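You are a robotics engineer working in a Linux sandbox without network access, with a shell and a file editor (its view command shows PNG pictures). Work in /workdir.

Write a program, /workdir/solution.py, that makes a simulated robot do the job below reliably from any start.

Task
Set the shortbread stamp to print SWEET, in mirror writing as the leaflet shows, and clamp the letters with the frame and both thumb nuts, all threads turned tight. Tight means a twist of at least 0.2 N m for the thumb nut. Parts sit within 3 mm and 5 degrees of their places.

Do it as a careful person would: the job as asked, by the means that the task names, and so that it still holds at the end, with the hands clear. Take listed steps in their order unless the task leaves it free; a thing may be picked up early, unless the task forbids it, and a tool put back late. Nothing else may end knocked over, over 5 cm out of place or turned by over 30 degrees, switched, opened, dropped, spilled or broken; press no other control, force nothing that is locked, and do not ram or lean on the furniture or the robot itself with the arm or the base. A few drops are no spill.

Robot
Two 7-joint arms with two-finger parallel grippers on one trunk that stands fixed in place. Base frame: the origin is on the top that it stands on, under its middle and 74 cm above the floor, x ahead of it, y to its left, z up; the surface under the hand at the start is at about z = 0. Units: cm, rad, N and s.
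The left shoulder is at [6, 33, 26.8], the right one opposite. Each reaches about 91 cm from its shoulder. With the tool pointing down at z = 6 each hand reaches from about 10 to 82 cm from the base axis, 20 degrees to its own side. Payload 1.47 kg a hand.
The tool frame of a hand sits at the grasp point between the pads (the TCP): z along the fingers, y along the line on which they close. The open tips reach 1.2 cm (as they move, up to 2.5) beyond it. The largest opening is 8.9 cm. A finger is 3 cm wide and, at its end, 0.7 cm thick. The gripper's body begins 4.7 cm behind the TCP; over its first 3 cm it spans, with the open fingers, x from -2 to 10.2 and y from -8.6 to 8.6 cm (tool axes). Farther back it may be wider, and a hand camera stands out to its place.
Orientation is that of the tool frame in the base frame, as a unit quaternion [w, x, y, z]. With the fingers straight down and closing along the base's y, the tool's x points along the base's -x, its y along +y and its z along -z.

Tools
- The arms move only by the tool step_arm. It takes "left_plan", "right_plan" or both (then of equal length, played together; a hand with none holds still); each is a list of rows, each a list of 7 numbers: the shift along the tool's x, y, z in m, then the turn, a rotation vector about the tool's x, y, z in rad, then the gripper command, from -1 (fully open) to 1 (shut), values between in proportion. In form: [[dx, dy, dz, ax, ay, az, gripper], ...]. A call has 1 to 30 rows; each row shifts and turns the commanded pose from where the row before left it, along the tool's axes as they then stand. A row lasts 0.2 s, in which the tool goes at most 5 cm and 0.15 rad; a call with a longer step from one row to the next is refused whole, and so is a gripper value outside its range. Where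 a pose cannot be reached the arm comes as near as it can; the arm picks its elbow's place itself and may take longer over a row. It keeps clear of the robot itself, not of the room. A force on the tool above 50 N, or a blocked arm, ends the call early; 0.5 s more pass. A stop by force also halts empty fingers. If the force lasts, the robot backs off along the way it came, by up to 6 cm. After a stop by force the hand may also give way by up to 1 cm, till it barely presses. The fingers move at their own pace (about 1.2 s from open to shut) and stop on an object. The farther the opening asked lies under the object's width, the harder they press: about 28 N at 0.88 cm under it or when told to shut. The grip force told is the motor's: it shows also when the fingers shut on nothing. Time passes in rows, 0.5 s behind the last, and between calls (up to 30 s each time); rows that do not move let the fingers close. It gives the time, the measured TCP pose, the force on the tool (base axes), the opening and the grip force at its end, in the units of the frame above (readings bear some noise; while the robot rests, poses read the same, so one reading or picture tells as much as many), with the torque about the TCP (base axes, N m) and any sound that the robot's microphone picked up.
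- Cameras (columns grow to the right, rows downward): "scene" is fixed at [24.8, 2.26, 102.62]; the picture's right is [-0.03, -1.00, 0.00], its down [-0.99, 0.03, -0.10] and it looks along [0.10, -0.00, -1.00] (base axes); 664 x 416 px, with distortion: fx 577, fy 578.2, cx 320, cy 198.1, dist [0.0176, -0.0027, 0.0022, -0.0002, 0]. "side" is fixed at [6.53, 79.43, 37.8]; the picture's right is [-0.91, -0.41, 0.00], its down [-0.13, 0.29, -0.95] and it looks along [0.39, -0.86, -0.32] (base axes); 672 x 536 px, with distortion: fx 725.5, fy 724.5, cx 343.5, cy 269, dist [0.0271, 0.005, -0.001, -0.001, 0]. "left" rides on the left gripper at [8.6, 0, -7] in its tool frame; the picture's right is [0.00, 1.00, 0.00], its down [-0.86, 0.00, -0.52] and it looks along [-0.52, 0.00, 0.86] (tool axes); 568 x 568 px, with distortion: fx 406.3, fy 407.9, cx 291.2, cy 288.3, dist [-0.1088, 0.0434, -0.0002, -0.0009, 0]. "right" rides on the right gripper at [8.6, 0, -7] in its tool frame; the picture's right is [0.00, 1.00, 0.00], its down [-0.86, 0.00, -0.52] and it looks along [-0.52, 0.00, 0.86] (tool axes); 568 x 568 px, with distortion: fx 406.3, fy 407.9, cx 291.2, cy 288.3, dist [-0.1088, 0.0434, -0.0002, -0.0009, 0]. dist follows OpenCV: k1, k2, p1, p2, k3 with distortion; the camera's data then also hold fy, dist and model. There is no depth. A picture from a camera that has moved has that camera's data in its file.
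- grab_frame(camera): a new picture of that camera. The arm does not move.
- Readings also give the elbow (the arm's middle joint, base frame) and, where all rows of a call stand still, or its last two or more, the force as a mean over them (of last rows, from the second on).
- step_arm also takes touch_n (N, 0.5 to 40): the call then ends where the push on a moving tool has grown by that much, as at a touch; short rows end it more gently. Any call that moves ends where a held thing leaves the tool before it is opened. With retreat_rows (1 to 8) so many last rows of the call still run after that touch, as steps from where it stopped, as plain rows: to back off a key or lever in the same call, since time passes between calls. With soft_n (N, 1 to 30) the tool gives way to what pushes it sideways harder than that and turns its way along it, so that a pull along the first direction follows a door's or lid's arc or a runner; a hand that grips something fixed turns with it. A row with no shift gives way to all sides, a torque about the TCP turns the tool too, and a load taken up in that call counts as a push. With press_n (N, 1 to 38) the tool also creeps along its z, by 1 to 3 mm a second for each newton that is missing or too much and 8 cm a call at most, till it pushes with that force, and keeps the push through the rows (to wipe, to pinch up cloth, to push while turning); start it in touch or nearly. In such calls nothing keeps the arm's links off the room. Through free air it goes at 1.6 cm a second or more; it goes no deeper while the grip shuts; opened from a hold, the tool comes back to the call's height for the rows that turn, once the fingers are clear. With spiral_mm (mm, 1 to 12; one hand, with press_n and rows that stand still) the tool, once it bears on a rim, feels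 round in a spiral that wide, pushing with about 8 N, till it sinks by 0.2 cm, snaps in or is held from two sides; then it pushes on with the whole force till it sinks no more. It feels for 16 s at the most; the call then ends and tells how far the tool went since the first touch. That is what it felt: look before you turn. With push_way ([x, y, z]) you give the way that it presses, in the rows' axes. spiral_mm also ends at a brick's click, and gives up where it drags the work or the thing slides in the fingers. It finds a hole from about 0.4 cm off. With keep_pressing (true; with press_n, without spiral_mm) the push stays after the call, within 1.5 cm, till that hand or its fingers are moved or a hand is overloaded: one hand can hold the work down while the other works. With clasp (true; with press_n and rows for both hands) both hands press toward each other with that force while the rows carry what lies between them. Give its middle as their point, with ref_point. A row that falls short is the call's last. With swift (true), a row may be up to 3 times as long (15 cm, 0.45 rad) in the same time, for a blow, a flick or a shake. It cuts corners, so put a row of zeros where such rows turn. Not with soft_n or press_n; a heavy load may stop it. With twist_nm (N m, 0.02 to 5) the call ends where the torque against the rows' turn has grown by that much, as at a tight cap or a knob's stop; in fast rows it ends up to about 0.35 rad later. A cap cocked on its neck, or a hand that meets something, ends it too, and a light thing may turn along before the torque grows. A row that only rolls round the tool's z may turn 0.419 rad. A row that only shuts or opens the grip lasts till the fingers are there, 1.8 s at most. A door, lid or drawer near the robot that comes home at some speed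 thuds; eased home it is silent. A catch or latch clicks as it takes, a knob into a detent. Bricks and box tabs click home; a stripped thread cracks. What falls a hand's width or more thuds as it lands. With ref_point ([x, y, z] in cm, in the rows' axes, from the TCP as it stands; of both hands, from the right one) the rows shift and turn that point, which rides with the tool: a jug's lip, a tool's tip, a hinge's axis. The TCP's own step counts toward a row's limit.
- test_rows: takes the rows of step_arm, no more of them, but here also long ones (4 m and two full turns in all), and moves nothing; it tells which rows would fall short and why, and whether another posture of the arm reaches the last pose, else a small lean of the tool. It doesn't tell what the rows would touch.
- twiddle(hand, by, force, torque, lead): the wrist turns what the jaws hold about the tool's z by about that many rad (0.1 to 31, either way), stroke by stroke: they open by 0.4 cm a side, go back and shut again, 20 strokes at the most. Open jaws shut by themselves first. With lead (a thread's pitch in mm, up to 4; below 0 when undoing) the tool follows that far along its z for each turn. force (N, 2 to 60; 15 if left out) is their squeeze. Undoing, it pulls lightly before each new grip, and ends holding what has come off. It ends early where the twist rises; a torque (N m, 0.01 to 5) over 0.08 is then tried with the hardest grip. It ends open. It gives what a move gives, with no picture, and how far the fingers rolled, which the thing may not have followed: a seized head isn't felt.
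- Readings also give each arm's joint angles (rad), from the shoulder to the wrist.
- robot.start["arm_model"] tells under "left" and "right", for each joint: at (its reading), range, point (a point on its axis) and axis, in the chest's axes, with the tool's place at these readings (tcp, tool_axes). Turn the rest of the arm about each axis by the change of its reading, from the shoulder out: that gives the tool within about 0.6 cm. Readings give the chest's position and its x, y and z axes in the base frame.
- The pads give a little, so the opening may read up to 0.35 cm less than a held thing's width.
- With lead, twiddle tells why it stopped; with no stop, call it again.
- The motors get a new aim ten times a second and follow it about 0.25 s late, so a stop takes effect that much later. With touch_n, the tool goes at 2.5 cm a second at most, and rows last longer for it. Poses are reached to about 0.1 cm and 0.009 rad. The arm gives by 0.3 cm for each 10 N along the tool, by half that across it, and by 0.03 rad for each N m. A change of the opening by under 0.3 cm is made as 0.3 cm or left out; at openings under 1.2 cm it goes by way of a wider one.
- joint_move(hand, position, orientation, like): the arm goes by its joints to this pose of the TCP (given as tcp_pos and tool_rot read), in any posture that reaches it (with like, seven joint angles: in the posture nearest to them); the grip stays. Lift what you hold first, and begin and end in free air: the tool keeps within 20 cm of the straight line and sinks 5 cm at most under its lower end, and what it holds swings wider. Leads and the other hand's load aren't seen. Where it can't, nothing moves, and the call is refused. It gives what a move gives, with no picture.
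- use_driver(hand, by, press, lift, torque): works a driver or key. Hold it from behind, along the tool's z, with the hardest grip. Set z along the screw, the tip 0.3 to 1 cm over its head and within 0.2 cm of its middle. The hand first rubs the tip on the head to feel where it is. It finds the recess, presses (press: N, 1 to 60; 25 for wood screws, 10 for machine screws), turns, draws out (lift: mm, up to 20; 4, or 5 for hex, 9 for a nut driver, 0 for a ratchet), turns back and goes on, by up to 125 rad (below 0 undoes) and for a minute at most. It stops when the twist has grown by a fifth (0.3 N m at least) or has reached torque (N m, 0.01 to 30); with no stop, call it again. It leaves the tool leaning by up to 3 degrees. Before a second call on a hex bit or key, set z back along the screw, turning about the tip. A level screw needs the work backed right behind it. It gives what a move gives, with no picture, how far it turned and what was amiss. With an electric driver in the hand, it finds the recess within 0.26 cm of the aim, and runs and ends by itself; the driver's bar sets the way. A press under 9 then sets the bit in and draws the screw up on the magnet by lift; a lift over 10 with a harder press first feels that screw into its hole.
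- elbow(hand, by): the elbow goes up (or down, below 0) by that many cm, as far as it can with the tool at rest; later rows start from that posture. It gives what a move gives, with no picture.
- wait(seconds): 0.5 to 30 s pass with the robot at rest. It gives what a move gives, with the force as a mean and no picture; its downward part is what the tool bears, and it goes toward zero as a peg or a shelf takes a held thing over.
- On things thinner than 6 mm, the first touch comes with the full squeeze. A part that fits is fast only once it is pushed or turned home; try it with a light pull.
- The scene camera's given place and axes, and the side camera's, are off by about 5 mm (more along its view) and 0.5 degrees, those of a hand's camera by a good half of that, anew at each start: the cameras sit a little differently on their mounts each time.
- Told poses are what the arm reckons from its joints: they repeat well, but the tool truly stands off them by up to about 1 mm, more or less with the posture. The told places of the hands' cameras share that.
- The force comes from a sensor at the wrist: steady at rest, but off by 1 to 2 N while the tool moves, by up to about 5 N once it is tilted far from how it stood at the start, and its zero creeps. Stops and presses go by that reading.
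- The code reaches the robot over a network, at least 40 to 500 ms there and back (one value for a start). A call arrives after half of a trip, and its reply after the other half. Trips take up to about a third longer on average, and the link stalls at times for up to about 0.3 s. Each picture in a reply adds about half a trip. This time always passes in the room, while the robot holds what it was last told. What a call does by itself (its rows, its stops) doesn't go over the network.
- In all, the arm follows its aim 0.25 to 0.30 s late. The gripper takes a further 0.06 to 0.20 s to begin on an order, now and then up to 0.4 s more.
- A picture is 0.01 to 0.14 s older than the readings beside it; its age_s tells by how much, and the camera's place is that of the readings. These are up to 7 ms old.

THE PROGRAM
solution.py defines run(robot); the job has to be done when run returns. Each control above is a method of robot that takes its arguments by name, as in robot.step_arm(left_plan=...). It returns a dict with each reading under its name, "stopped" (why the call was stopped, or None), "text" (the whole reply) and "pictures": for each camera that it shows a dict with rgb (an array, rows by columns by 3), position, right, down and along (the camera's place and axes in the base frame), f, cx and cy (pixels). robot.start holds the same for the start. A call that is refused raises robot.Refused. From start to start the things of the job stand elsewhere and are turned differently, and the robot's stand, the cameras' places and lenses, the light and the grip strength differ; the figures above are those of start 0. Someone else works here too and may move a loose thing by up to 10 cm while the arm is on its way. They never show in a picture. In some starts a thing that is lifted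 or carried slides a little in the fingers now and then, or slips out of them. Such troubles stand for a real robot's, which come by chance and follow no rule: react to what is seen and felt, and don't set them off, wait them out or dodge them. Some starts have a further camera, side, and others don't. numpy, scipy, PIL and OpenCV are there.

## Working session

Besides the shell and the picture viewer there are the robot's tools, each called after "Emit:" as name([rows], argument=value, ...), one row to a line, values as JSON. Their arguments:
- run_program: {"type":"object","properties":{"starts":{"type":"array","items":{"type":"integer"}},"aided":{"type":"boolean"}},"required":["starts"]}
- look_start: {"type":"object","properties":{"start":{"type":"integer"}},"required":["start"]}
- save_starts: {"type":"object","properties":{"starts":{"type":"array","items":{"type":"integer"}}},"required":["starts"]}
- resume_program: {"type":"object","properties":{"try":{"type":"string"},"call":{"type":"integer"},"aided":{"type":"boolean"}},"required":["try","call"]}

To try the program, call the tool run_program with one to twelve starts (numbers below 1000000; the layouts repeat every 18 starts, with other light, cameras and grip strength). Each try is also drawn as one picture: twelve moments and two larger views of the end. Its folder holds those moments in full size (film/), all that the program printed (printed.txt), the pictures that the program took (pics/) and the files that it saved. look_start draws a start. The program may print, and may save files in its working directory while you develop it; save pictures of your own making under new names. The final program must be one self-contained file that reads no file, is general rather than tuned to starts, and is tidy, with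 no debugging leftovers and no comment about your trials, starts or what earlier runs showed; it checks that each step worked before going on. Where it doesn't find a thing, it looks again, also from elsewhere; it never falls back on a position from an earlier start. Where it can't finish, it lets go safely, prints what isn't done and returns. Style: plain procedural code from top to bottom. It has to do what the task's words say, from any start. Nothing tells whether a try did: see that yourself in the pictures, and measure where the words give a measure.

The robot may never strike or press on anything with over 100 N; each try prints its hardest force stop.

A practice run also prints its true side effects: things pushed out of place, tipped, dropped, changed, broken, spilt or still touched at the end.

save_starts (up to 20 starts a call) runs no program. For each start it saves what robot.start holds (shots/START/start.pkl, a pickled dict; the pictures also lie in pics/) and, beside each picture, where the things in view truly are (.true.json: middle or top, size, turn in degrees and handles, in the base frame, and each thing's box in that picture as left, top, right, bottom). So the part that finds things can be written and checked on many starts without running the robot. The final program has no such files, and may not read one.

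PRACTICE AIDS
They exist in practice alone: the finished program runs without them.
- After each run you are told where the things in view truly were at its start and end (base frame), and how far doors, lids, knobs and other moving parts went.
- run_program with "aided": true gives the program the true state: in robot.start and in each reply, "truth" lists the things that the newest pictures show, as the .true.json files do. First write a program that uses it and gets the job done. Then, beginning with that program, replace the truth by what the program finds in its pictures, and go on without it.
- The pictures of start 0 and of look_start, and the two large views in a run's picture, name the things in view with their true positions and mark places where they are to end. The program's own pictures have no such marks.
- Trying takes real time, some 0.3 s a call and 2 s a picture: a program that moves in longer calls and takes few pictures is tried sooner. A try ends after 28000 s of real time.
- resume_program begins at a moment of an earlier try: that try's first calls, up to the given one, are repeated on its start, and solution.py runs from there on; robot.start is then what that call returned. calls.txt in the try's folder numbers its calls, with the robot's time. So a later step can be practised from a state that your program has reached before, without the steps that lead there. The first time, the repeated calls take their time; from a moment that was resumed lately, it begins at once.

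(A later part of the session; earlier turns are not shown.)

```bash
cd /workdir && mkdir -p dev && cat > dev/lay.py <<'E'
import json,glob,pickle,sys
def truth(s):
    d={}
    for f in sorted(glob.glob(f'/workdir/shots/{s}/pics/*.true.json')):
        for t in json.load(open(f))['things']:
            d[(t['name'],tuple(t['centre']))]=t
    return sorted(d.values(),key=lambda t:t['name'])
if __name__=='__main__':
  for s in (map(int,sys.argv[1:]) if len(sys.argv)>1 else range(18)):
    st=pickle.load(open(f'shots/{s}/start.pkl','rb'))
    print('==',s,st['left_tcp_pos'],st['right_tcp_pos'],st['chest position'],list(st['pictures']), st['pictures']['left']['f'],st['pictures']['left']['rgb'].shape)
    for t in truth(s):
        print('  ',t['name'].ljust(20),t['centre'],t['size'],t['yaw'],t['tilt'],t['foot_top_z'],{k:v for k,v in t.items() if k not in('name','centre','size','yaw','tilt','foot_top_z','box')} or '')
E
python3 dev/lay.py
```

```text
== 0 [44.41, 13.04, 26.33] [36.19, -14.92, 35.75] [0.02, 0.02, 26.81] ['scene', 'right', 'left', 'side'] 406.3 (568, 568, 3)
   blue letter tile     [45.6, 14.6, 2.2] [1.6, 2.4, 2.8] -26.0 0 [0.8, 3.6] 
   green letter tile    [35.1, 11.6, 0.8] [1.6, 2.4, 2.8] -12.0 90 [0.0, 1.6] 
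   letter frame         [50.0, -22.4, 2.3] [19.0, 4.4, 0.5] -90.0 0 [2.0, 2.5] 
   orange letter tile   [41.2, 28.1, 2.2] [1.6, 2.4, 2.8] -90.0 0 [0.8, 3.6] 
   purple letter tile   [49.7, 22.6, 2.2] [1.6, 2.4, 2.8] 0.0 0 [0.8, 3.6] 
   red letter tile      [32.5, 11.2, 1.4] [1.6, 2.4, 2.8] -153.0 0 [0.0, 2.8] 
   stamp block          [47.1, -1.6, 2.8] [19.0, 5.0, 3.9] -97.0 0 [0.8, 4.7] 
   stamp leaflet        [63.4, -0.9, 13.3] [42.0, 19.3, 26.5] -90.0 0 [0.0, 26.5] 
   teal work board      [45.7, -0.9, 1.0] [66.0, 16.0, 2.0] -90.0 0 [0.0, 2.0] 
   thumb nut            [42.0, -22.8, 1.4] [2.6, 2.4, 1.1] 29.0 0 [0.8, 1.9] 
   thumb nut            [35.9, -30.9, 0.6] [2.6, 2.4, 1.1] -123.0 0 [0.0, 1.1] 
   yellow letter tile   [42.7, 34.6, 1.4] [1.6, 2.4, 2.8] 113.0 0 [0.0, 2.8] 
   yellow letter tile   [38.6, 22.3, 2.2] [1.6, 2.4, 2.8] -153.0 0 [0.8, 3.6] 
== 1 [42.65, 39.11, 27.13] [50.56, -2.41, 26.9] [0.0, 0.01, 26.79] ['scene', 'right', 'left', 'side'] 406.3 (568, 568, 3)
   blue letter tile     [32.9, 38.0, 1.4] [1.6, 2.4, 2.8] -158.0 0 [0.0, 2.8] 
   green letter tile    [40.9, 60.7, 1.4] [1.6, 2.4, 2.8] -83.0 0 [0.0, 2.8] 
   letter frame         [49.5, -1.5, 2.3] [19.0, 4.4, 0.5] -90.0 0 [2.0, 2.5] 
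   orange letter tile   [40.8, 49.0, 2.2] [1.6, 2.4, 2.8] -90.0 0 [0.8, 3.6] 
   purple letter tile   [49.3, 43.5, 2.2] [1.6, 2.4, 2.8] 0.0 0 [0.8, 3.6] 
   red letter tile      [50.4, 51.3, 2.2] [1.6, 2.4, 2.8] 115.0 0 [0.8, 3.6] 
   stamp block          [39.7, 13.3, 2.8] [19.0, 5.0, 3.9] 74.0 0 [0.8, 4.7] 
   stamp leaflet        [62.9, 20.0, 13.3] [42.0, 19.3, 26.5] -90.0 0 [0.0, 26.5] 
   teal work board      [45.3, 20.0, 1.0] [66.0, 16.0, 2.0] -90.0 0 [0.0, 2.0] 
   thumb nut            [48.6, 16.1, 1.4] [2.6, 2.4, 1.1] 20.0 0 [0.8, 1.9] 
   thumb nut            [42.1, -0.5, 1.4] [2.6, 2.4, 1.1] 143.0 0 [0.8, 1.9] 
   yellow letter tile   [31.1, 22.5, 1.4] [1.6, 2.4, 2.8] 31.0 0 [0.0, 2.8] 
   yellow letter tile   [39.4, 45.5, 2.2] [1.6, 2.4, 2.8] 120.0 0 [0.8, 3.6] 
== 2 [39.71, 32.16, 26.74] [44.99, -11.07, 26.93] [-0.01, 0.02, 26.79] ['scene', 'right', 'left', 'side'] 406.3 (568, 568, 3)
   blue letter tile     [35.8, 29.3, 1.4] [1.6, 2.4, 2.8] -16.0 0 [0.0, 2.8] 
   green letter tile    [46.0, 48.2, 1.4] [1.6, 2.4, 2.8] -89.0 0 [0.0, 2.8] 
   letter frame         [49.5, -11.5, 2.3] [19.0, 4.4, 0.5] -90.0 0 [2.0, 2.5] 
   orange letter tile   [40.8, 39.0, 2.2] [1.6, 2.4, 2.8] -90.0 0 [0.8, 3.6] 
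   purple letter tile   [49.3, 33.5, 2.2] [1.6, 2.4, 2.8] 0.0 0 [0.8, 3.6] 
   red letter tile      [31.3, 11.3, 1.4] [1.6, 2.4, 2.8] 121.0 0 [0.0, 2.8] 
   stamp block          [42.3, 10.0, 2.8] [19.0, 5.0, 3.9] -90.0 0 [0.8, 4.7] 
   stamp leaflet        [62.9, 10.0, 13.3] [42.0, 19.3, 26.5] -90.0 0 [0.0, 26.5] 
   teal work board      [45.3, 10.0, 1.0] [66.0, 16.0, 2.0] -90.0 0 [0.0, 2.0] 
   thumb nut            [41.8, -4.5, 1.4] [2.6, 2.4, 1.1] -115.0 0 [0.8, 1.9] 
   thumb nut            [38.4, -24.2, 1.0] [2.6, 2.4, 1.1] 22.0 20 [-0.1, 2.0] 
   yellow letter tile   [44.4, 35.5, 2.2] [1.6, 2.4, 2.8] 6.0 0 [0.8, 3.6] 
   yellow letter tile   [51.0, 37.8, 2.2] [1.6, 2.4, 2.8] -110.0 0 [0.8, 3.6] 
== 3 [42.88, 37.16, 31.6] [46.3, -0.15, 34.74] [0.0, 0.01, 26.81] ['scene', 'right', 'left', 'side'] 406.3 (568, 568, 3)
   blue letter tile     [39.0, 47.9, 1.4] [1.6, 2.4, 2.8] -118.0 0 [0.0, 2.8] 
   green letter tile    [32.9, 33.6, 1.4] [1.6, 2.4, 2.8] -40.0 0 [0.0, 2.8] 
   letter frame         [49.6, -8.5, 2.3] [19.0, 4.4, 0.5] -91.0 0 [2.0, 2.5] 
   orange letter tile   [41.5, 42.1, 2.2] [1.6, 2.4, 2.8] -91.0 0 [0.8, 3.6] 
   purple letter tile   [49.9, 36.5, 2.2] [1.6, 2.4, 2.8] -1.0 0 [0.8, 3.6] 
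   red letter tile      [41.8, 18.3, 2.2] [1.6, 2.4, 2.8] 11.0 0 [0.8, 3.6] 
   stamp block          [36.7, 7.4, 2.7] [19.0, 5.0, 3.9] -41.0 5 [0.0, 5.4] 
   stamp leaflet        [63.2, 12.8, 13.3] [42.0, 19.3, 26.5] -91.0 0 [0.0, 26.5] 
   teal work board      [45.6, 13.0, 1.0] [66.0, 16.0, 2.0] -91.0 0 [0.0, 2.0] 
   thumb nut            [49.0, 12.7, 1.4] [2.6, 2.4, 1.1] -135.0 0 [0.8, 1.9] 
   thumb nut            [36.1, -15.6, 1.0] [2.6, 2.4, 1.1] -172.0 20 [-0.1, 2.0] 
   yellow letter tile   [48.9, 56.3, 1.4] [1.6, 2.4, 2.8] 13.0 0 [0.0, 2.8] 
   yellow letter tile   [32.0, 39.3, 1.4] [1.6, 2.4, 2.8] -72.0 0 [0.0, 2.8] 
== 4 [39.29, 39.56, 28.61] [46.23, 1.64, 28.19] [0.01, -0.01, 26.8] ['scene', 'right', 'left', 'side'] 406.3 (568, 568, 3)
   blue letter tile     [45.1, 47.9, 2.2] [1.6, 2.4, 2.8] -54.0 0 [0.8, 3.6] 
   green letter tile    [48.2, 34.0, 2.2] [1.6, 2.4, 2.8] -23.0 0 [0.8, 3.6] 
   letter frame         [49.6, -2.1, 2.3] [19.0, 4.4, 0.5] -90.0 0 [2.0, 2.5] 
   orange letter tile   [41.1, 48.5, 2.2] [1.6, 2.4, 2.8] -90.0 0 [0.8, 3.6] 
   purple letter tile   [49.6, 42.9, 2.2] [1.6, 2.4, 2.8] 0.0 0 [0.8, 3.6] 
   red letter tile      [32.0, 35.9, 1.4] [1.6, 2.4, 2.8] -100.0 0 [0.0, 2.8] 
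   stamp block          [42.5, 19.5, 2.8] [19.0, 5.0, 3.9] -90.0 0 [0.8, 4.7] 
   stamp leaflet        [63.1, 19.4, 13.3] [42.0, 19.3, 26.5] -90.0 0 [0.0, 26.5] 
   teal work board      [45.5, 19.4, 1.0] [66.0, 16.0, 2.0] -90.0 0 [0.0, 2.0] 
   thumb nut            [40.4, -11.8, 1.4] [2.6, 2.4, 1.1] 159.0 0 [0.8, 1.9] 
   thumb nut            [48.6, 10.8, 1.4] [2.6, 2.4, 1.1] -142.0 0 [0.8, 1.9] 
   yellow letter tile   [33.7, 31.5, 1.4] [1.6, 2.4, 2.8] -81.0 0 [0.0, 2.8] 
   yellow letter tile   [35.7, 24.6, 1.4] [1.6, 2.4, 2.8] 99.0 0 [0.0, 2.8] 
== 5 [34.83, 30.51, 34.92] [46.29, -0.63, 36.1] [-0.03, -0.0, 26.81] ['scene', 'right', 'left', 'side'] 406.3 (568, 568, 3)
   blue letter tile     [47.8, 52.2, 2.2] [1.6, 2.4, 2.8] -52.0 0 [0.8, 3.6] 
   green letter tile    [32.5, 31.9, 1.4] [1.6, 2.4, 2.8] 48.0 0 [0.0, 2.8] 
   letter frame         [49.5, -1.5, 2.3] [19.0, 4.4, 0.5] -90.0 0 [2.0, 2.5] 
   orange letter tile   [40.8, 49.0, 2.2] [1.6, 2.4, 2.8] -90.0 0 [0.8, 3.6] 
   purple letter tile   [49.3, 43.5, 2.2] [1.6, 2.4, 2.8] 0.0 0 [0.8, 3.6] 
   red letter tile      [45.0, 37.1, 2.2] [1.6, 2.4, 2.8] 171.0 0 [0.8, 3.6] 
   stamp block          [42.0, 16.9, 2.8] [19.0, 5.0, 3.9] 28.0 0 [0.8, 4.7] 
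   stamp leaflet        [62.9, 20.0, 13.3] [42.0, 19.3, 26.5] -90.0 0 [0.0, 26.5] 
   teal work board      [45.3, 20.0, 1.0] [66.0, 16.0, 2.0] -90.0 0 [0.0, 2.0] 
   thumb nut            [42.6, -4.6, 1.4] [2.6, 2.4, 1.1] 16.0 0 [0.8, 1.9] 
   thumb nut            [37.4, -14.6, 0.6] [2.6, 2.4, 1.1] 116.0 0 [0.0, 1.1] 
   yellow letter tile   [47.8, 27.6, 2.2] [1.6, 2.4, 2.8] 6.0 0 [0.8, 3.6] 
   yellow letter tile   [38.2, 44.3, 2.2] [1.6, 2.4, 2.8] 165.0 0 [0.8, 3.6] 
== 6 [39.62, 31.4, 34.33] [55.03, -5.11, 26.4] [-0.01, 0.0, 26.8] ['scene', 'right', 'left', 'side'] 406.3 (568, 568, 3)
   blue letter tile     [31.0, 16.3, 1.4] [1.6, 2.4, 2.8] 109.0 0 [0.0, 2.8] 
   green letter tile    [30.3, 23.9, 1.4] [1.6, 2.4, 2.8] 40.0 0 [0.0, 2.8] 
   letter frame         [50.3, -11.2, 2.3] [19.0, 4.4, 0.5] -89.0 0 [2.0, 2.5] 
   orange letter tile   [40.9, 39.2, 2.2] [1.6, 2.4, 2.8] -89.0 0 [0.8, 3.6] 
   purple letter tile   [49.5, 33.8, 2.2] [1.6, 2.4, 2.8] 1.0 0 [0.8, 3.6] 
   red letter tile      [35.9, 22.9, 1.4] [1.6, 2.4, 2.8] 176.0 0 [0.0, 2.8] 
   stamp block          [42.8, 10.2, 2.8] [19.0, 5.0, 3.9] -89.0 0 [0.8, 4.7] 
   stamp leaflet        [63.4, 10.5, 13.3] [42.0, 19.3, 26.5] -89.0 0 [0.0, 26.5] 
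   teal work board      [45.8, 10.3, 1.0] [66.0, 16.0, 2.0] -89.0 0 [0.0, 2.0] 
   thumb nut            [49.6, 10.3, 1.4] [2.6, 2.4, 1.1] 94.0 0 [0.8, 1.9] 
   thumb nut            [38.2, -15.2, 1.4] [2.6, 2.4, 1.1] -131.0 0 [0.8, 1.9] 
   yellow letter tile   [35.9, 33.8, 1.4] [1.6, 2.4, 2.8] -56.0 0 [0.0, 2.8] 
   yellow letter tile   [48.6, 52.5, 1.4] [1.6, 2.4, 2.8] 129.0 0 [0.0, 2.8] 
== 7 [35.18, 44.71, 35.31] [39.07, 2.29, 36.08] [0.0, 0.02, 26.8] ['scene', 'right', 'left', 'side'] 406.3 (568, 568, 3)
   blue letter tile     [52.7, 43.2, 2.2] [1.6, 2.4, 2.8] -105.0 0 [0.8, 3.6] 
   green letter tile    [30.0, 29.3, 1.4] [1.6, 2.4, 2.8] -166.0 0 [0.0, 2.8] 
   letter frame         [49.5, -6.5, 2.3] [19.0, 4.4, 0.5] -90.0 0 [2.0, 2.5] 
   orange letter tile   [40.8, 44.0, 2.2] [1.6, 2.4, 2.8] -90.0 0 [0.8, 3.6] 
   purple letter tile   [49.3, 38.5, 2.2] [1.6, 2.4, 2.8] 0.0 0 [0.8, 3.6] 
   red letter tile      [30.5, 39.9, 1.4] [1.6, 2.4, 2.8] 174.0 0 [0.0, 2.8] 
   stamp block          [36.0, 15.3, 2.7] [19.0, 5.0, 3.9] 27.0 4 [0.0, 5.3] 
   stamp leaflet        [62.9, 15.0, 13.3] [42.0, 19.3, 26.5] -90.0 0 [0.0, 26.5] 
   teal work board      [45.3, 15.0, 1.0] [66.0, 16.0, 2.0] -90.0 0 [0.0, 2.0] 
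   thumb nut            [44.4, -7.0, 1.4] [2.6, 2.4, 1.1] -80.0 0 [0.8, 1.9] 
   thumb nut            [49.5, 11.8, 1.4] [2.6, 2.4, 1.1] 137.0 0 [0.8, 1.9] 
   yellow letter tile   [35.9, 50.7, 1.4] [1.6, 2.4, 2.8] 2.0 0 [0.0, 2.8] 
   yellow letter tile   [47.8, 49.7, 1.4] [1.6, 2.4, 2.8] 170.0 0 [0.0, 2.8] 
== 8 [34.82, 35.72, 34.19] [46.27, -1.51, 34.63] [0.0, -0.01, 26.82] ['scene', 'right', 'left', 'side'] 406.3 (568, 568, 3)
   blue letter tile     [34.2, 47.2, 1.4] [1.6, 2.4, 2.8] -113.0 0 [0.0, 2.8] 
   green letter tile    [32.3, 30.6, 1.4] [1.6, 2.4, 2.8] -160.0 0 [0.0, 2.8] 
   letter frame         [49.5, -1.5, 2.3] [19.0, 4.4, 0.5] -90.0 0 [2.0, 2.5] 
   orange letter tile   [40.8, 49.0, 2.2] [1.6, 2.4, 2.8] -90.0 0 [0.8, 3.6] 
   purple letter tile   [49.3, 43.5, 2.2] [1.6, 2.4, 2.8] 0.0 0 [0.8, 3.6] 
   red letter tile      [34.2, 24.9, 1.4] [1.6, 2.4, 2.8] -124.0 0 [0.0, 2.8] 
   stamp block          [36.2, 11.2, 2.7] [19.0, 5.0, 3.9] 5.0 4 [0.0, 5.3] 
   stamp leaflet        [62.9, 20.0, 13.3] [42.0, 19.3, 26.5] -90.0 0 [0.0, 26.5] 
   teal work board      [45.3, 20.0, 1.0] [66.0, 16.0, 2.0] -90.0 0 [0.0, 2.0] 
   thumb nut            [45.8, 19.7, 1.4] [2.6, 2.4, 1.1] -40.0 0 [0.8, 1.9] 
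   thumb nut            [43.2, -11.7, 1.4] [2.6, 2.4, 1.1] -166.0 0 [0.8, 1.9] 
   yellow letter tile   [49.9, 49.2, 2.2] [1.6, 2.4, 2.8] 5.0 0 [0.8, 3.6] 
   yellow letter tile   [41.1, 21.8, 2.2] [1.6, 2.4, 2.8] -160.0 0 [0.8, 3.6] 
== 9 [37.93, 26.41, 33.49] [38.74, -6.06, 31.42] [0.01, 0.0, 26.79] ['scene', 'right', 'left', 'side'] 406.3 (568, 568, 3)
   blue letter tile     [35.9, 47.5, 2.2] [1.6, 2.4, 2.8] -16.0 0 [0.8, 3.6] 
   green letter tile    [44.3, 16.3, 2.2] [1.6, 2.4, 2.8] 85.0 0 [0.8, 3.6] 
   letter frame         [44.5, -6.5, 2.3] [19.0, 4.4, 0.5] -90.0 0 [2.0, 2.5] 
   orange letter tile   [35.8, 44.0, 2.2] [1.6, 2.4, 2.8] -90.0 0 [0.8, 3.6] 
   purple letter tile   [44.3, 38.5, 2.2] [1.6, 2.4, 2.8] 0.0 0 [0.8, 3.6] 
   red letter tile      [33.6, 27.7, 2.2] [1.6, 2.4, 2.8] 20.0 0 [0.8, 3.6] 
   stamp block          [37.3, 15.0, 2.8] [19.0, 5.0, 3.9] -90.0 0 [0.8, 4.7] 
   stamp leaflet        [57.9, 15.0, 13.3] [42.0, 19.3, 26.5] -90.0 0 [0.0, 26.5] 
   teal work board      [40.3, 15.0, 1.0] [66.0, 16.0, 2.0] -90.0 0 [0.0, 2.0] 
   thumb nut            [39.9, -19.8, 0.6] [2.6, 2.4, 1.1] 17.0 0 [0.0, 1.1] 
   thumb nut            [33.7, -18.6, 1.1] [2.6, 2.4, 1.1] -11.0 29 [-0.1, 2.3] 
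   yellow letter tile   [41.5, 45.7, 2.2] [1.6, 2.4, 2.8] 77.0 0 [0.8, 3.6] 
   yellow letter tile   [30.1, 17.6, 0.8] [1.6, 2.4, 2.8] 2.0 90 [0.0, 1.6] 
== 10 [46.2, 44.45, 33.44] [46.28, -0.21, 34.93] [0.0, 0.0, 26.8] ['scene', 'right', 'left', 'side'] 406.3 (568, 568, 3)
   blue letter tile     [45.2, 46.3, 2.2] [1.6, 2.4, 2.8] 14.0 0 [0.8, 3.6] 
   green letter tile    [38.6, 54.7, 1.4] [1.6, 2.4, 2.8] 2.0 0 [0.0, 2.8] 
   letter frame         [49.5, -1.5, 2.3] [19.0, 4.4, 0.5] -90.0 0 [2.0, 2.5] 
   orange letter tile   [40.8, 49.0, 2.2] [1.6, 2.4, 2.8] -90.0 0 [0.8, 3.6] 
   purple letter tile   [49.3, 43.5, 2.2] [1.6, 2.4, 2.8] 0.0 0 [0.8, 3.6] 
   red letter tile      [48.6, 26.9, 2.2] [1.6, 2.4, 2.8] -150.0 0 [0.8, 3.6] 
   stamp block          [39.9, 14.7, 2.8] [19.0, 5.0, 3.9] -9.0 0 [0.8, 4.7] 
   stamp leaflet        [62.9, 20.0, 13.3] [42.0, 19.3, 26.5] -90.0 0 [0.0, 26.5] 
   teal work board      [45.3, 20.0, 1.0] [66.0, 16.0, 2.0] -90.0 0 [0.0, 2.0] 
   thumb nut            [42.4, -4.6, 1.4] [2.6, 2.4, 1.1] 116.0 0 [0.8, 1.9] 
   thumb nut            [37.3, 4.7, 1.4] [2.6, 2.4, 1.1] -110.0 0 [0.8, 1.9] 
   yellow letter tile   [30.4, 28.7, 1.4] [1.6, 2.4, 2.8] 57.0 0 [0.0, 2.8] 
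   yellow letter tile   [34.1, 21.1, 0.8] [1.6, 2.4, 2.8] 176.0 90 [0.0, 1.6] 
== 11 [39.54, 24.1, 33.98] [38.64, -6.36, 29.8] [-0.0, 0.0, 26.8] ['scene', 'right', 'left', 'side'] 406.3 (568, 568, 3)
   blue letter tile     [31.3, 42.1, 1.4] [1.6, 2.4, 2.8] 129.0 0 [0.0, 2.8] 
   green letter tile    [30.6, 23.2, 1.4] [1.6, 2.4, 2.8] -89.0 0 [0.0, 2.8] 
   letter frame         [49.5, -11.5, 2.3] [19.0, 4.4, 0.5] -90.0 0 [2.0, 2.5] 
   orange letter tile   [40.8, 39.0, 2.2] [1.6, 2.4, 2.8] -90.0 0 [0.8, 3.6] 
   purple letter tile   [49.3, 33.5, 2.2] [1.6, 2.4, 2.8] 0.0 0 [0.8, 3.6] 
   red letter tile      [45.3, 23.1, 2.2] [1.6, 2.4, 2.8] 58.0 0 [0.8, 3.6] 
   stamp block          [38.3, 8.4, 2.8] [19.0, 5.0, 3.9] -1.0 0 [0.8, 4.7] 
   stamp leaflet        [62.9, 10.0, 13.3] [42.0, 19.3, 26.5] -90.0 0 [0.0, 26.5] 
   teal work board      [45.3, 10.0, 1.0] [66.0, 16.0, 2.0] -90.0 0 [0.0, 2.0] 
   thumb nut            [41.1, -16.4, 1.4] [2.6, 2.4, 1.1] 7.0 0 [0.8, 1.9] 
   thumb nut            [38.4, -24.9, 0.6] [2.6, 2.4, 1.1] 158.0 0 [0.0, 1.1] 
   yellow letter tile   [57.9, 38.2, 0.8] [1.6, 2.4, 2.8] 61.0 90 [0.0, 1.6] 
   yellow letter tile   [34.8, 22.7, 0.8] [1.6, 2.4, 2.8] 142.0 90 [0.0, 1.6] 
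== 12 [37.28, 27.36, 34.65] [38.91, -4.49, 32.54] [-0.02, 0.01, 26.8] ['scene', 'right', 'left', 'side'] 406.3 (568, 568, 3)
   blue letter tile     [42.0, 34.1, 2.2] [1.6, 2.4, 2.8] 51.0 0 [0.8, 3.6] 
   green letter tile    [45.4, 28.0, 2.2] [1.6, 2.4, 2.8] -136.0 0 [0.8, 3.6] 
   letter frame         [49.7, -8.3, 2.3] [19.0, 4.4, 0.5] -90.0 0 [2.0, 2.5] 
   orange letter tile   [41.4, 42.2, 2.2] [1.6, 2.4, 2.8] -90.0 0 [0.8, 3.6] 
   purple letter tile   [49.9, 36.7, 2.2] [1.6, 2.4, 2.8] 0.0 0 [0.8, 3.6] 
   red letter tile      [31.2, 16.9, 1.4] [1.6, 2.4, 2.8] 10.0 0 [0.0, 2.8] 
   stamp block          [36.5, 7.9, 2.7] [19.0, 5.0, 3.9] -18.0 4 [0.0, 5.3] 
   stamp leaflet        [63.3, 13.1, 13.3] [42.0, 19.3, 26.5] -90.0 0 [0.0, 26.5] 
   teal work board      [45.7, 13.2, 1.0] [66.0, 16.0, 2.0] -90.0 0 [0.0, 2.0] 
   thumb nut            [43.0, -15.7, 1.4] [2.6, 2.4, 1.1] 171.0 0 [0.8, 1.9] 
   thumb nut            [41.0, -10.4, 1.4] [2.6, 2.4, 1.1] 129.0 0 [0.8, 1.9] 
   yellow letter tile   [50.7, 52.1, 1.4] [1.6, 2.4, 2.8] 172.0 0 [0.0, 2.8] 
   yellow letter tile   [33.1, 24.2, 1.4] [1.6, 2.4, 2.8] -54.0 0 [0.0, 2.8] 
== 13 [33.14, 32.3, 36.1] [46.2, -1.55, 30.03] [-0.01, 0.0, 26.79] ['scene', 'right', 'left', 'side'] 406.3 (568, 568, 3)
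   blue letter tile     [36.2, 48.4, 1.4] [1.6, 2.4, 2.8] 155.0 0 [0.0, 2.8] 
   green letter tile    [49.6, 54.2, 1.4] [1.6, 2.4, 2.8] 58.0 0 [0.0, 2.8] 
   letter frame         [49.8, -7.3, 2.3] [19.0, 4.4, 0.5] -90.0 0 [2.0, 2.5] 
   orange letter tile   [41.1, 43.3, 2.2] [1.6, 2.4, 2.8] -90.0 0 [0.8, 3.6] 
   purple letter tile   [49.6, 37.7, 2.2] [1.6, 2.4, 2.8] 0.0 0 [0.8, 3.6] 
   red letter tile      [36.2, 34.0, 1.4] [1.6, 2.4, 2.8] 13.0 0 [0.0, 2.8] 
   stamp block          [40.0, 11.2, 2.8] [19.0, 5.0, 3.9] -172.0 0 [0.8, 4.7] 
   stamp leaflet        [63.2, 14.2, 13.3] [42.0, 19.3, 26.5] -90.0 0 [0.0, 26.5] 
   teal work board      [45.6, 14.3, 1.0] [66.0, 16.0, 2.0] -90.0 0 [0.0, 2.0] 
   thumb nut            [44.7, -8.4, 1.4] [2.6, 2.4, 1.1] -109.0 0 [0.8, 1.9] 
   thumb nut            [40.9, -0.1, 1.4] [2.6, 2.4, 1.1] 100.0 0 [0.8, 1.9] 
   yellow letter tile   [35.8, 26.8, 0.8] [1.6, 2.4, 2.8] 10.0 90 [0.0, 1.6] 
   yellow letter tile   [30.5, 19.0, 1.4] [1.6, 2.4, 2.8] -111.0 0 [0.0, 2.8] 
== 14 [6.8, 72.99, 30.87] [38.71, 5.78, 27.93] [0.01, -0.0, 26.79] ['scene', 'right', 'left', 'side'] 406.3 (568, 568, 3)
   blue letter tile     [41.0, 50.6, 2.2] [1.6, 2.4, 2.8] -132.0 0 [0.8, 3.6] 
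   green letter tile    [38.7, 24.1, 2.2] [1.6, 2.4, 2.8] -126.0 0 [0.8, 3.6] 
   letter frame         [44.5, -1.5, 2.3] [19.0, 4.4, 0.5] -90.0 0 [2.0, 2.5] 
   red letter tile      [27.5, 39.2, 1.4] [1.6, 2.4, 2.8] -140.0 0 [0.0, 2.8] 
   stamp block          [30.8, 18.4, 2.5] [19.0, 5.0, 3.9] -85.0 10 [0.0, 5.0] 
   stamp leaflet        [57.9, 20.0, 13.3] [42.0, 19.3, 26.5] -90.0 0 [0.0, 26.5] 
   teal work board      [40.3, 20.0, 1.0] [66.0, 16.0, 2.0] -90.0 0 [0.0, 2.0] 
   thumb nut            [37.9, 13.6, 1.4] [2.6, 2.4, 1.1] 129.0 0 [0.8, 1.9] 
   thumb nut            [39.4, 5.4, 1.4] [2.6, 2.4, 1.1] -172.0 0 [0.8, 1.9] 
   yellow letter tile   [27.4, 43.8, 1.4] [1.6, 2.4, 2.8] -126.0 0 [0.0, 2.8] 
   yellow letter tile   [28.7, 41.4, 0.8] [1.6, 2.4, 2.8] 174.0 90 [0.0, 1.6] 
== 15 [42.08, 34.99, 31.5] [38.42, -7.89, 34.83] [-0.0, 0.01, 26.81] ['scene', 'right', 'left', 'side'] 406.3 (568, 568, 3)
   blue letter tile     [43.5, 45.6, 1.4] [1.6, 2.4, 2.8] -109.0 0 [0.0, 2.8] 
   green letter tile    [35.9, 19.8, 1.7] [1.6, 2.4, 2.8] 53.0 20 [0.0, 3.5] 
   letter frame         [50.3, -13.3, 2.3] [19.0, 4.4, 0.5] -89.0 0 [2.0, 2.5] 
   orange letter tile   [40.7, 37.0, 2.2] [1.6, 2.4, 2.8] -89.0 0 [0.8, 3.6] 
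   purple letter tile   [49.3, 31.7, 2.2] [1.6, 2.4, 2.8] 1.0 0 [0.8, 3.6] 
   red letter tile      [30.8, 25.2, 1.4] [1.6, 2.4, 2.8] -73.0 0 [0.0, 2.8] 
   stamp block          [36.1, 7.9, 2.6] [19.0, 5.0, 3.9] 1.0 4 [0.0, 5.3] 
   stamp leaflet        [63.4, 8.4, 13.3] [42.0, 19.3, 26.5] -89.0 0 [0.0, 26.5] 
   teal work board      [45.7, 8.1, 1.0] [66.0, 16.0, 2.0] -89.0 0 [0.0, 2.0] 
   thumb nut            [43.6, -5.4, 1.4] [2.6, 2.4, 1.1] 110.0 0 [0.8, 1.9] 
   thumb nut            [37.4, -19.0, 1.0] [2.6, 2.4, 1.1] -23.0 26 [-0.2, 2.2] 
   yellow letter tile   [41.8, 19.8, 2.2] [1.6, 2.4, 2.8] 19.0 0 [0.8, 3.6] 
   yellow letter tile   [36.2, 44.9, 1.4] [1.6, 2.4, 2.8] -78.0 0 [0.0, 2.8] 
== 16 [44.65, 25.19, 25.23] [46.05, -4.73, 26.59] [0.0, 0.0, 26.81] ['scene', 'right', 'left', 'side'] 406.3 (568, 568, 3)
   blue letter tile     [47.7, 14.1, 2.2] [1.6, 2.4, 2.8] 169.0 0 [0.8, 3.6] 
   green letter tile    [32.1, 21.6, 1.4] [1.6, 2.4, 2.8] -7.0 0 [0.0, 2.8] 
   letter frame         [49.5, -11.5, 2.3] [19.0, 4.4, 0.5] -90.0 0 [2.0, 2.5] 
   orange letter tile   [40.8, 39.0, 2.2] [1.6, 2.4, 2.8] -90.0 0 [0.8, 3.6] 
   purple letter tile   [49.3, 33.5, 2.2] [1.6, 2.4, 2.8] 0.0 0 [0.8, 3.6] 
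   red letter tile      [31.6, 16.8, 1.4] [1.6, 2.4, 2.8] -51.0 0 [0.0, 2.8] 
   stamp block          [42.3, 10.0, 2.8] [19.0, 5.0, 3.9] -90.0 0 [0.8, 4.7] 
   stamp leaflet        [62.9, 10.0, 13.3] [42.0, 19.3, 26.5] -90.0 0 [0.0, 26.5] 
   teal work board      [45.3, 10.0, 1.0] [66.0, 16.0, 2.0] -90.0 0 [0.0, 2.0] 
   thumb nut            [47.6, 0.7, 1.4] [2.6, 2.4, 1.1] -97.0 0 [0.8, 1.9] 
   thumb nut            [43.3, -11.7, 1.4] [2.6, 2.4, 1.1] -88.0 0 [0.8, 1.9] 
   yellow letter tile   [35.8, 34.1, 1.4] [1.6, 2.4, 2.8] -68.0 0 [0.0, 2.8] 
   yellow letter tile   [37.9, 44.4, 1.4] [1.6, 2.4, 2.8] -172.0 0 [0.0, 2.8] 
== 17 [38.53, -7.18, 33.67] [43.35, -47.11, 27.62] [0.01, 0.0, 26.78] ['scene', 'right', 'left', 'side'] 406.3 (568, 568, 3)
   blue letter tile     [45.9, -6.3, 2.2] [1.6, 2.4, 2.8] 153.0 0 [0.8, 3.6] 
   green letter tile    [51.3, 10.2, 2.2] [1.6, 2.4, 2.8] 169.0 0 [0.8, 3.6] 
   letter frame         [49.5, -41.5, 2.3] [19.0, 4.4, 0.5] -90.0 0 [2.0, 2.5] 
   orange letter tile   [40.8, 9.0, 2.2] [1.6, 2.4, 2.8] -90.0 0 [0.8, 3.6] 
   purple letter tile   [49.3, 3.5, 2.2] [1.6, 2.4, 2.8] 0.0 0 [0.8, 3.6] 
   red letter tile      [50.4, -5.1, 2.2] [1.6, 2.4, 2.8] -108.0 0 [0.8, 3.6] 
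   stamp block          [38.9, -19.8, 2.8] [19.0, 5.0, 3.9] 22.0 0 [0.8, 4.7] 
   stamp leaflet        [62.9, -20.0, 13.3] [42.0, 19.3, 26.5] -90.0 0 [0.0, 26.5] 
   teal work board      [45.3, -20.0, 1.0] [66.0, 16.0, 2.0] -90.0 0 [0.0, 2.0] 
   thumb nut            [36.0, -41.0, 0.9] [2.6, 2.4, 1.1] 109.0 19 [-0.1, 2.0] 
   thumb nut            [40.8, -53.9, 1.0] [2.6, 2.4, 1.1] 17.0 23 [-0.1, 2.1] 
   yellow letter tile   [41.6, 14.9, 1.4] [1.6, 2.4, 2.8] 172.0 0 [0.0, 2.8] 
   yellow letter tile   [46.0, -1.4, 2.2] [1.6, 2.4, 2.8] 153.0 0 [0.8, 3.6] 
```

```bash
cd /workdir && python3 -c "
import cv2,numpy as np
ims=[]
for s in range(18):
    im=cv2.imread(f'shots/{s}/pics/000_scene.png'); print(im.shape)
    im=cv2.resize(im,(664,416)); cv2.putText(im,str(s),(10,30),0,1,(0,0,255),2); ims.append(im)
cv2.imwrite('dev/m1.png',np.vstack([np.hstack(ims[i:i+3]) for i in (0,3,6)]))
cv2.imwrite('dev/m2.png',np.vstack([np.hstack(ims[i:i+3]) for i in (9,12,15)]))
"
```

```text
(416, 664, 3)
(416, 664, 3)
(416, 664, 3)
(416, 664, 3)
(416, 664, 3)
(416, 664, 3)
(416, 664, 3)
(416, 664, 3)
(416, 664, 3)
(416, 664, 3)
(416, 664, 3)
(416, 664, 3)
(416, 664, 3)
(416, 664, 3)
(416, 664, 3)
(416, 664, 3)
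(416, 664, 3)
(416, 664, 3)
```

View /workdir/dev/m1.png

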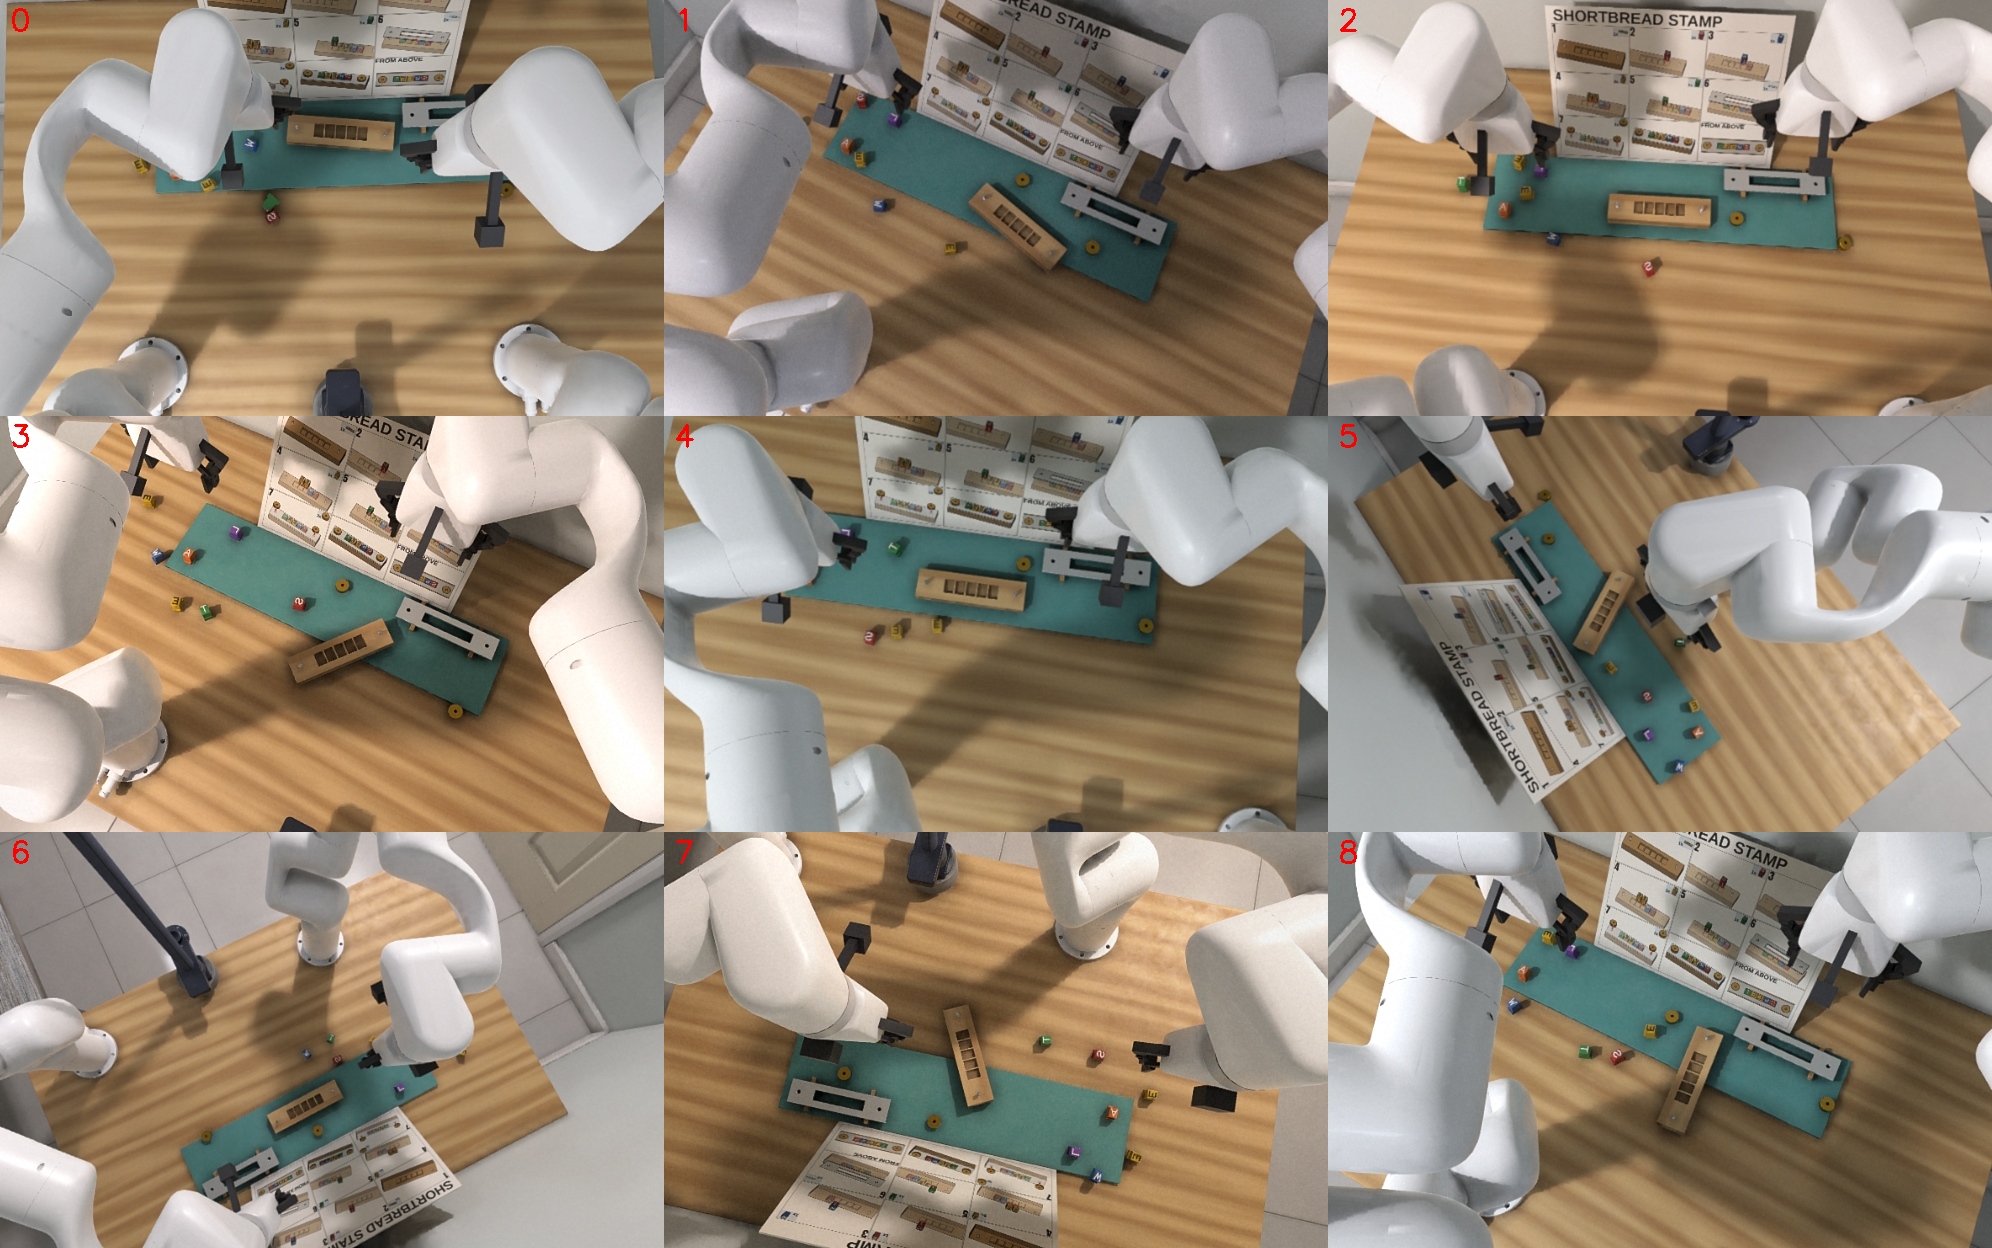

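View /workdir/dev/m2.png

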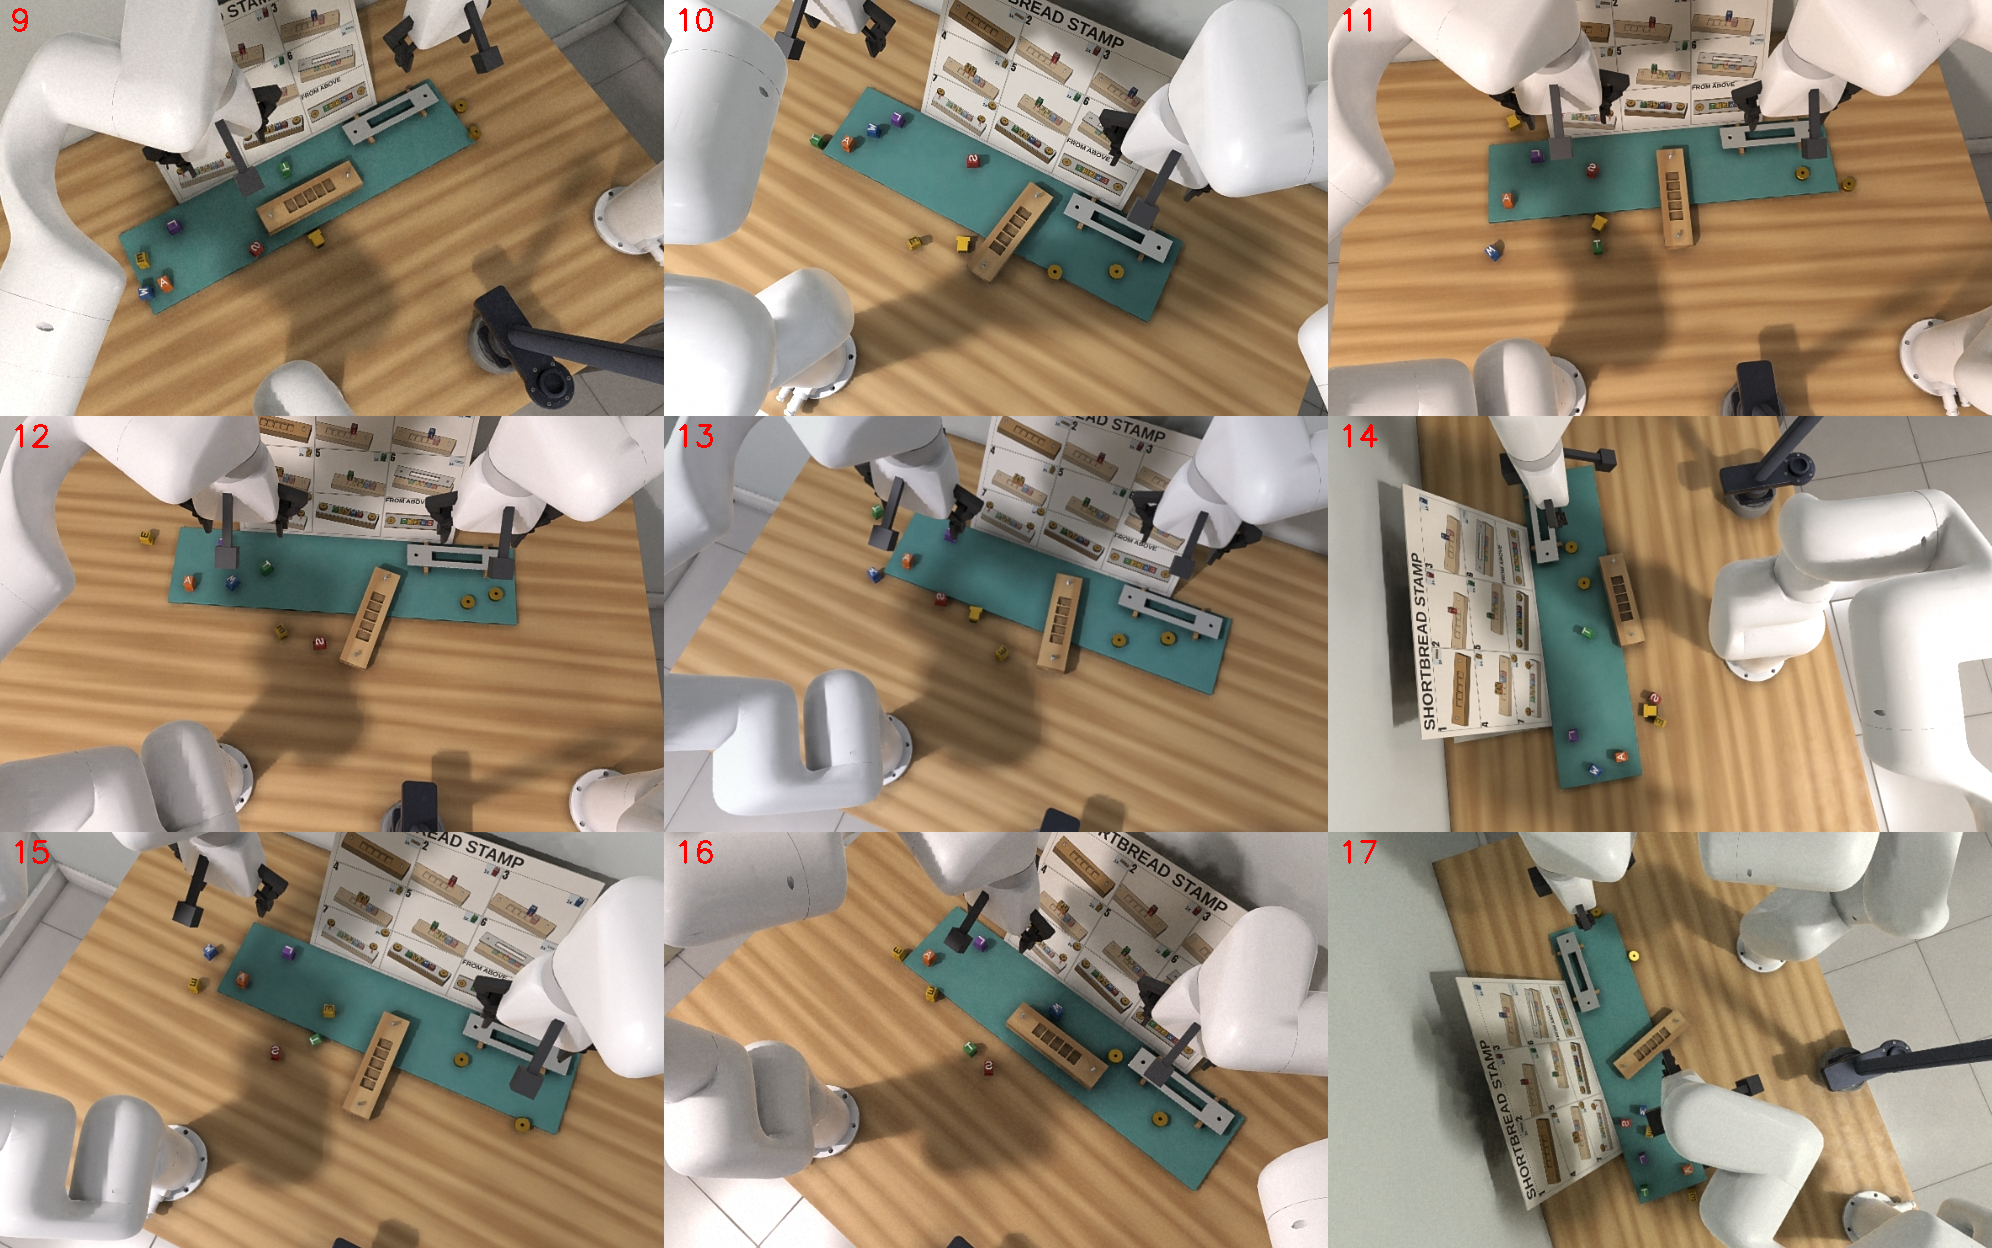

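Emit:
look_start(start=14)

```text
clock: 0.0
left_tcp_pos: [6.8, 72.99, 30.87]
left_tool_rot: [0.0, -0.001, 1.0, 0.0]
left_wrist_force: [0.0, 0.0, 0.0]
left_ft_torque: [0.0, 0.0, 0.0]
left_finger_gap: 8.88
left_grasp_force: 0.0
left_joint angles: [-1.513, -0.267, -0.033, 2.086, -0.009, 1.323, 1.599]
left_elbow: [5.7, 30.27, 56.4]
right_tcp_pos: [38.71, 5.78, 27.93]
right_tool_rot: [0.0, 0.0, 1.0, 0.0]
right_wrist_force: [0.0, 0.0, 0.0]
right_ft_torque: [0.0, 0.0, 0.0]
right_finger_gap: 8.88
right_grasp_force: 0.1
right_joint angles: [0.796, 0.101, 0.079, 1.773, -0.009, 1.269, -2.265]
right_elbow: [11.4, -26.91, 55.41]
chest position: [0.01, -0.0, 26.79]
chest axes: [[1.0, 0.0, 0.0], [0.0, 1.0, 0.0], [0.0, 0.0, 1.0]]
pictures: runs/002_start14/pics/000_scene.png, runs/002_start14/pics/000_right.png, runs/002_start14/pics/000_left.png, runs/002_start14/pics/000_side.png
```

```bash
cd /workdir && cat > solution.py <<'E'
import numpy as np, pickle, time
from scipy.spatial.transform import Rotation as Rot

def Rq(q): return Rot.from_quat([q[1],q[2],q[3],q[0]]).as_matrix()
def down(yaw=0,pitch=0):
    return Rot.from_euler('z',yaw).as_matrix()@np.diag([-1.,1,-1])@Rot.from_euler('y',pitch).as_matrix()
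S={}
def go(robot,h,p,R,g=-1,**kw):
    s=S['s']; p0=np.array(s[h+'_tcp_pos']); R0=Rq(s[h+'_tool_rot'])
    rv=Rot.from_matrix(R0.T@R).as_rotvec()
    n=int(max(1,np.ceil(np.linalg.norm(p-p0)/3),np.ceil(np.linalg.norm(rv)/0.13)))
    rows=[];Rc=R0
    for i in range(n):
        rows.append(list(Rc.T@(p-p0)/n/100)+list(rv/n)+[g]); Rc=Rc@Rot.from_rotvec(rv/n).as_matrix()
    t=time.time()
    r=robot.step_arm(**{h+'_plan':rows},**kw); S['s']=r
    print(time.time()-t,list(r.keys()),list(r['pictures']));print(r['text'])
    return r
def run(robot):
    print([a for a in dir(robot) if not a.startswith('_')])
    S['s']=robot.start
    print(robot.start.get('truth'))
    def grab(h):
        r=robot.grab_frame(camera=h); print(list(r.keys()),r['text']); print(r.get('truth'))
    go(robot,'right',np.array([36,-35,30.]),down())
    for y in (11,-1,-13):
        go(robot,'left',np.array([48,y,16.]),down(0,0.35)); grab('left')
        go(robot,'left',np.array([53,y,24.]),down(0,0.35)); grab('left')
    go(robot,'left',np.array([47,-1.6,9.]),down(0,-0.3)); grab('left')
    go(robot,'left',np.array([45.6,14.6,7.]),down(0,0)); grab('left')
    go(robot,'left',np.array([35.1,11.6,6.]),down(0,0)); grab('left')
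    go(robot,'left',np.array([40,25,7.]),down(0,0)); grab('left')
    go(robot,'right',np.array([48,-22,8.]),down()); grab('right')
    go(robot,'right',np.array([42,-22,5.]),down()); grab('right')
E
```

```text
(no output)
```

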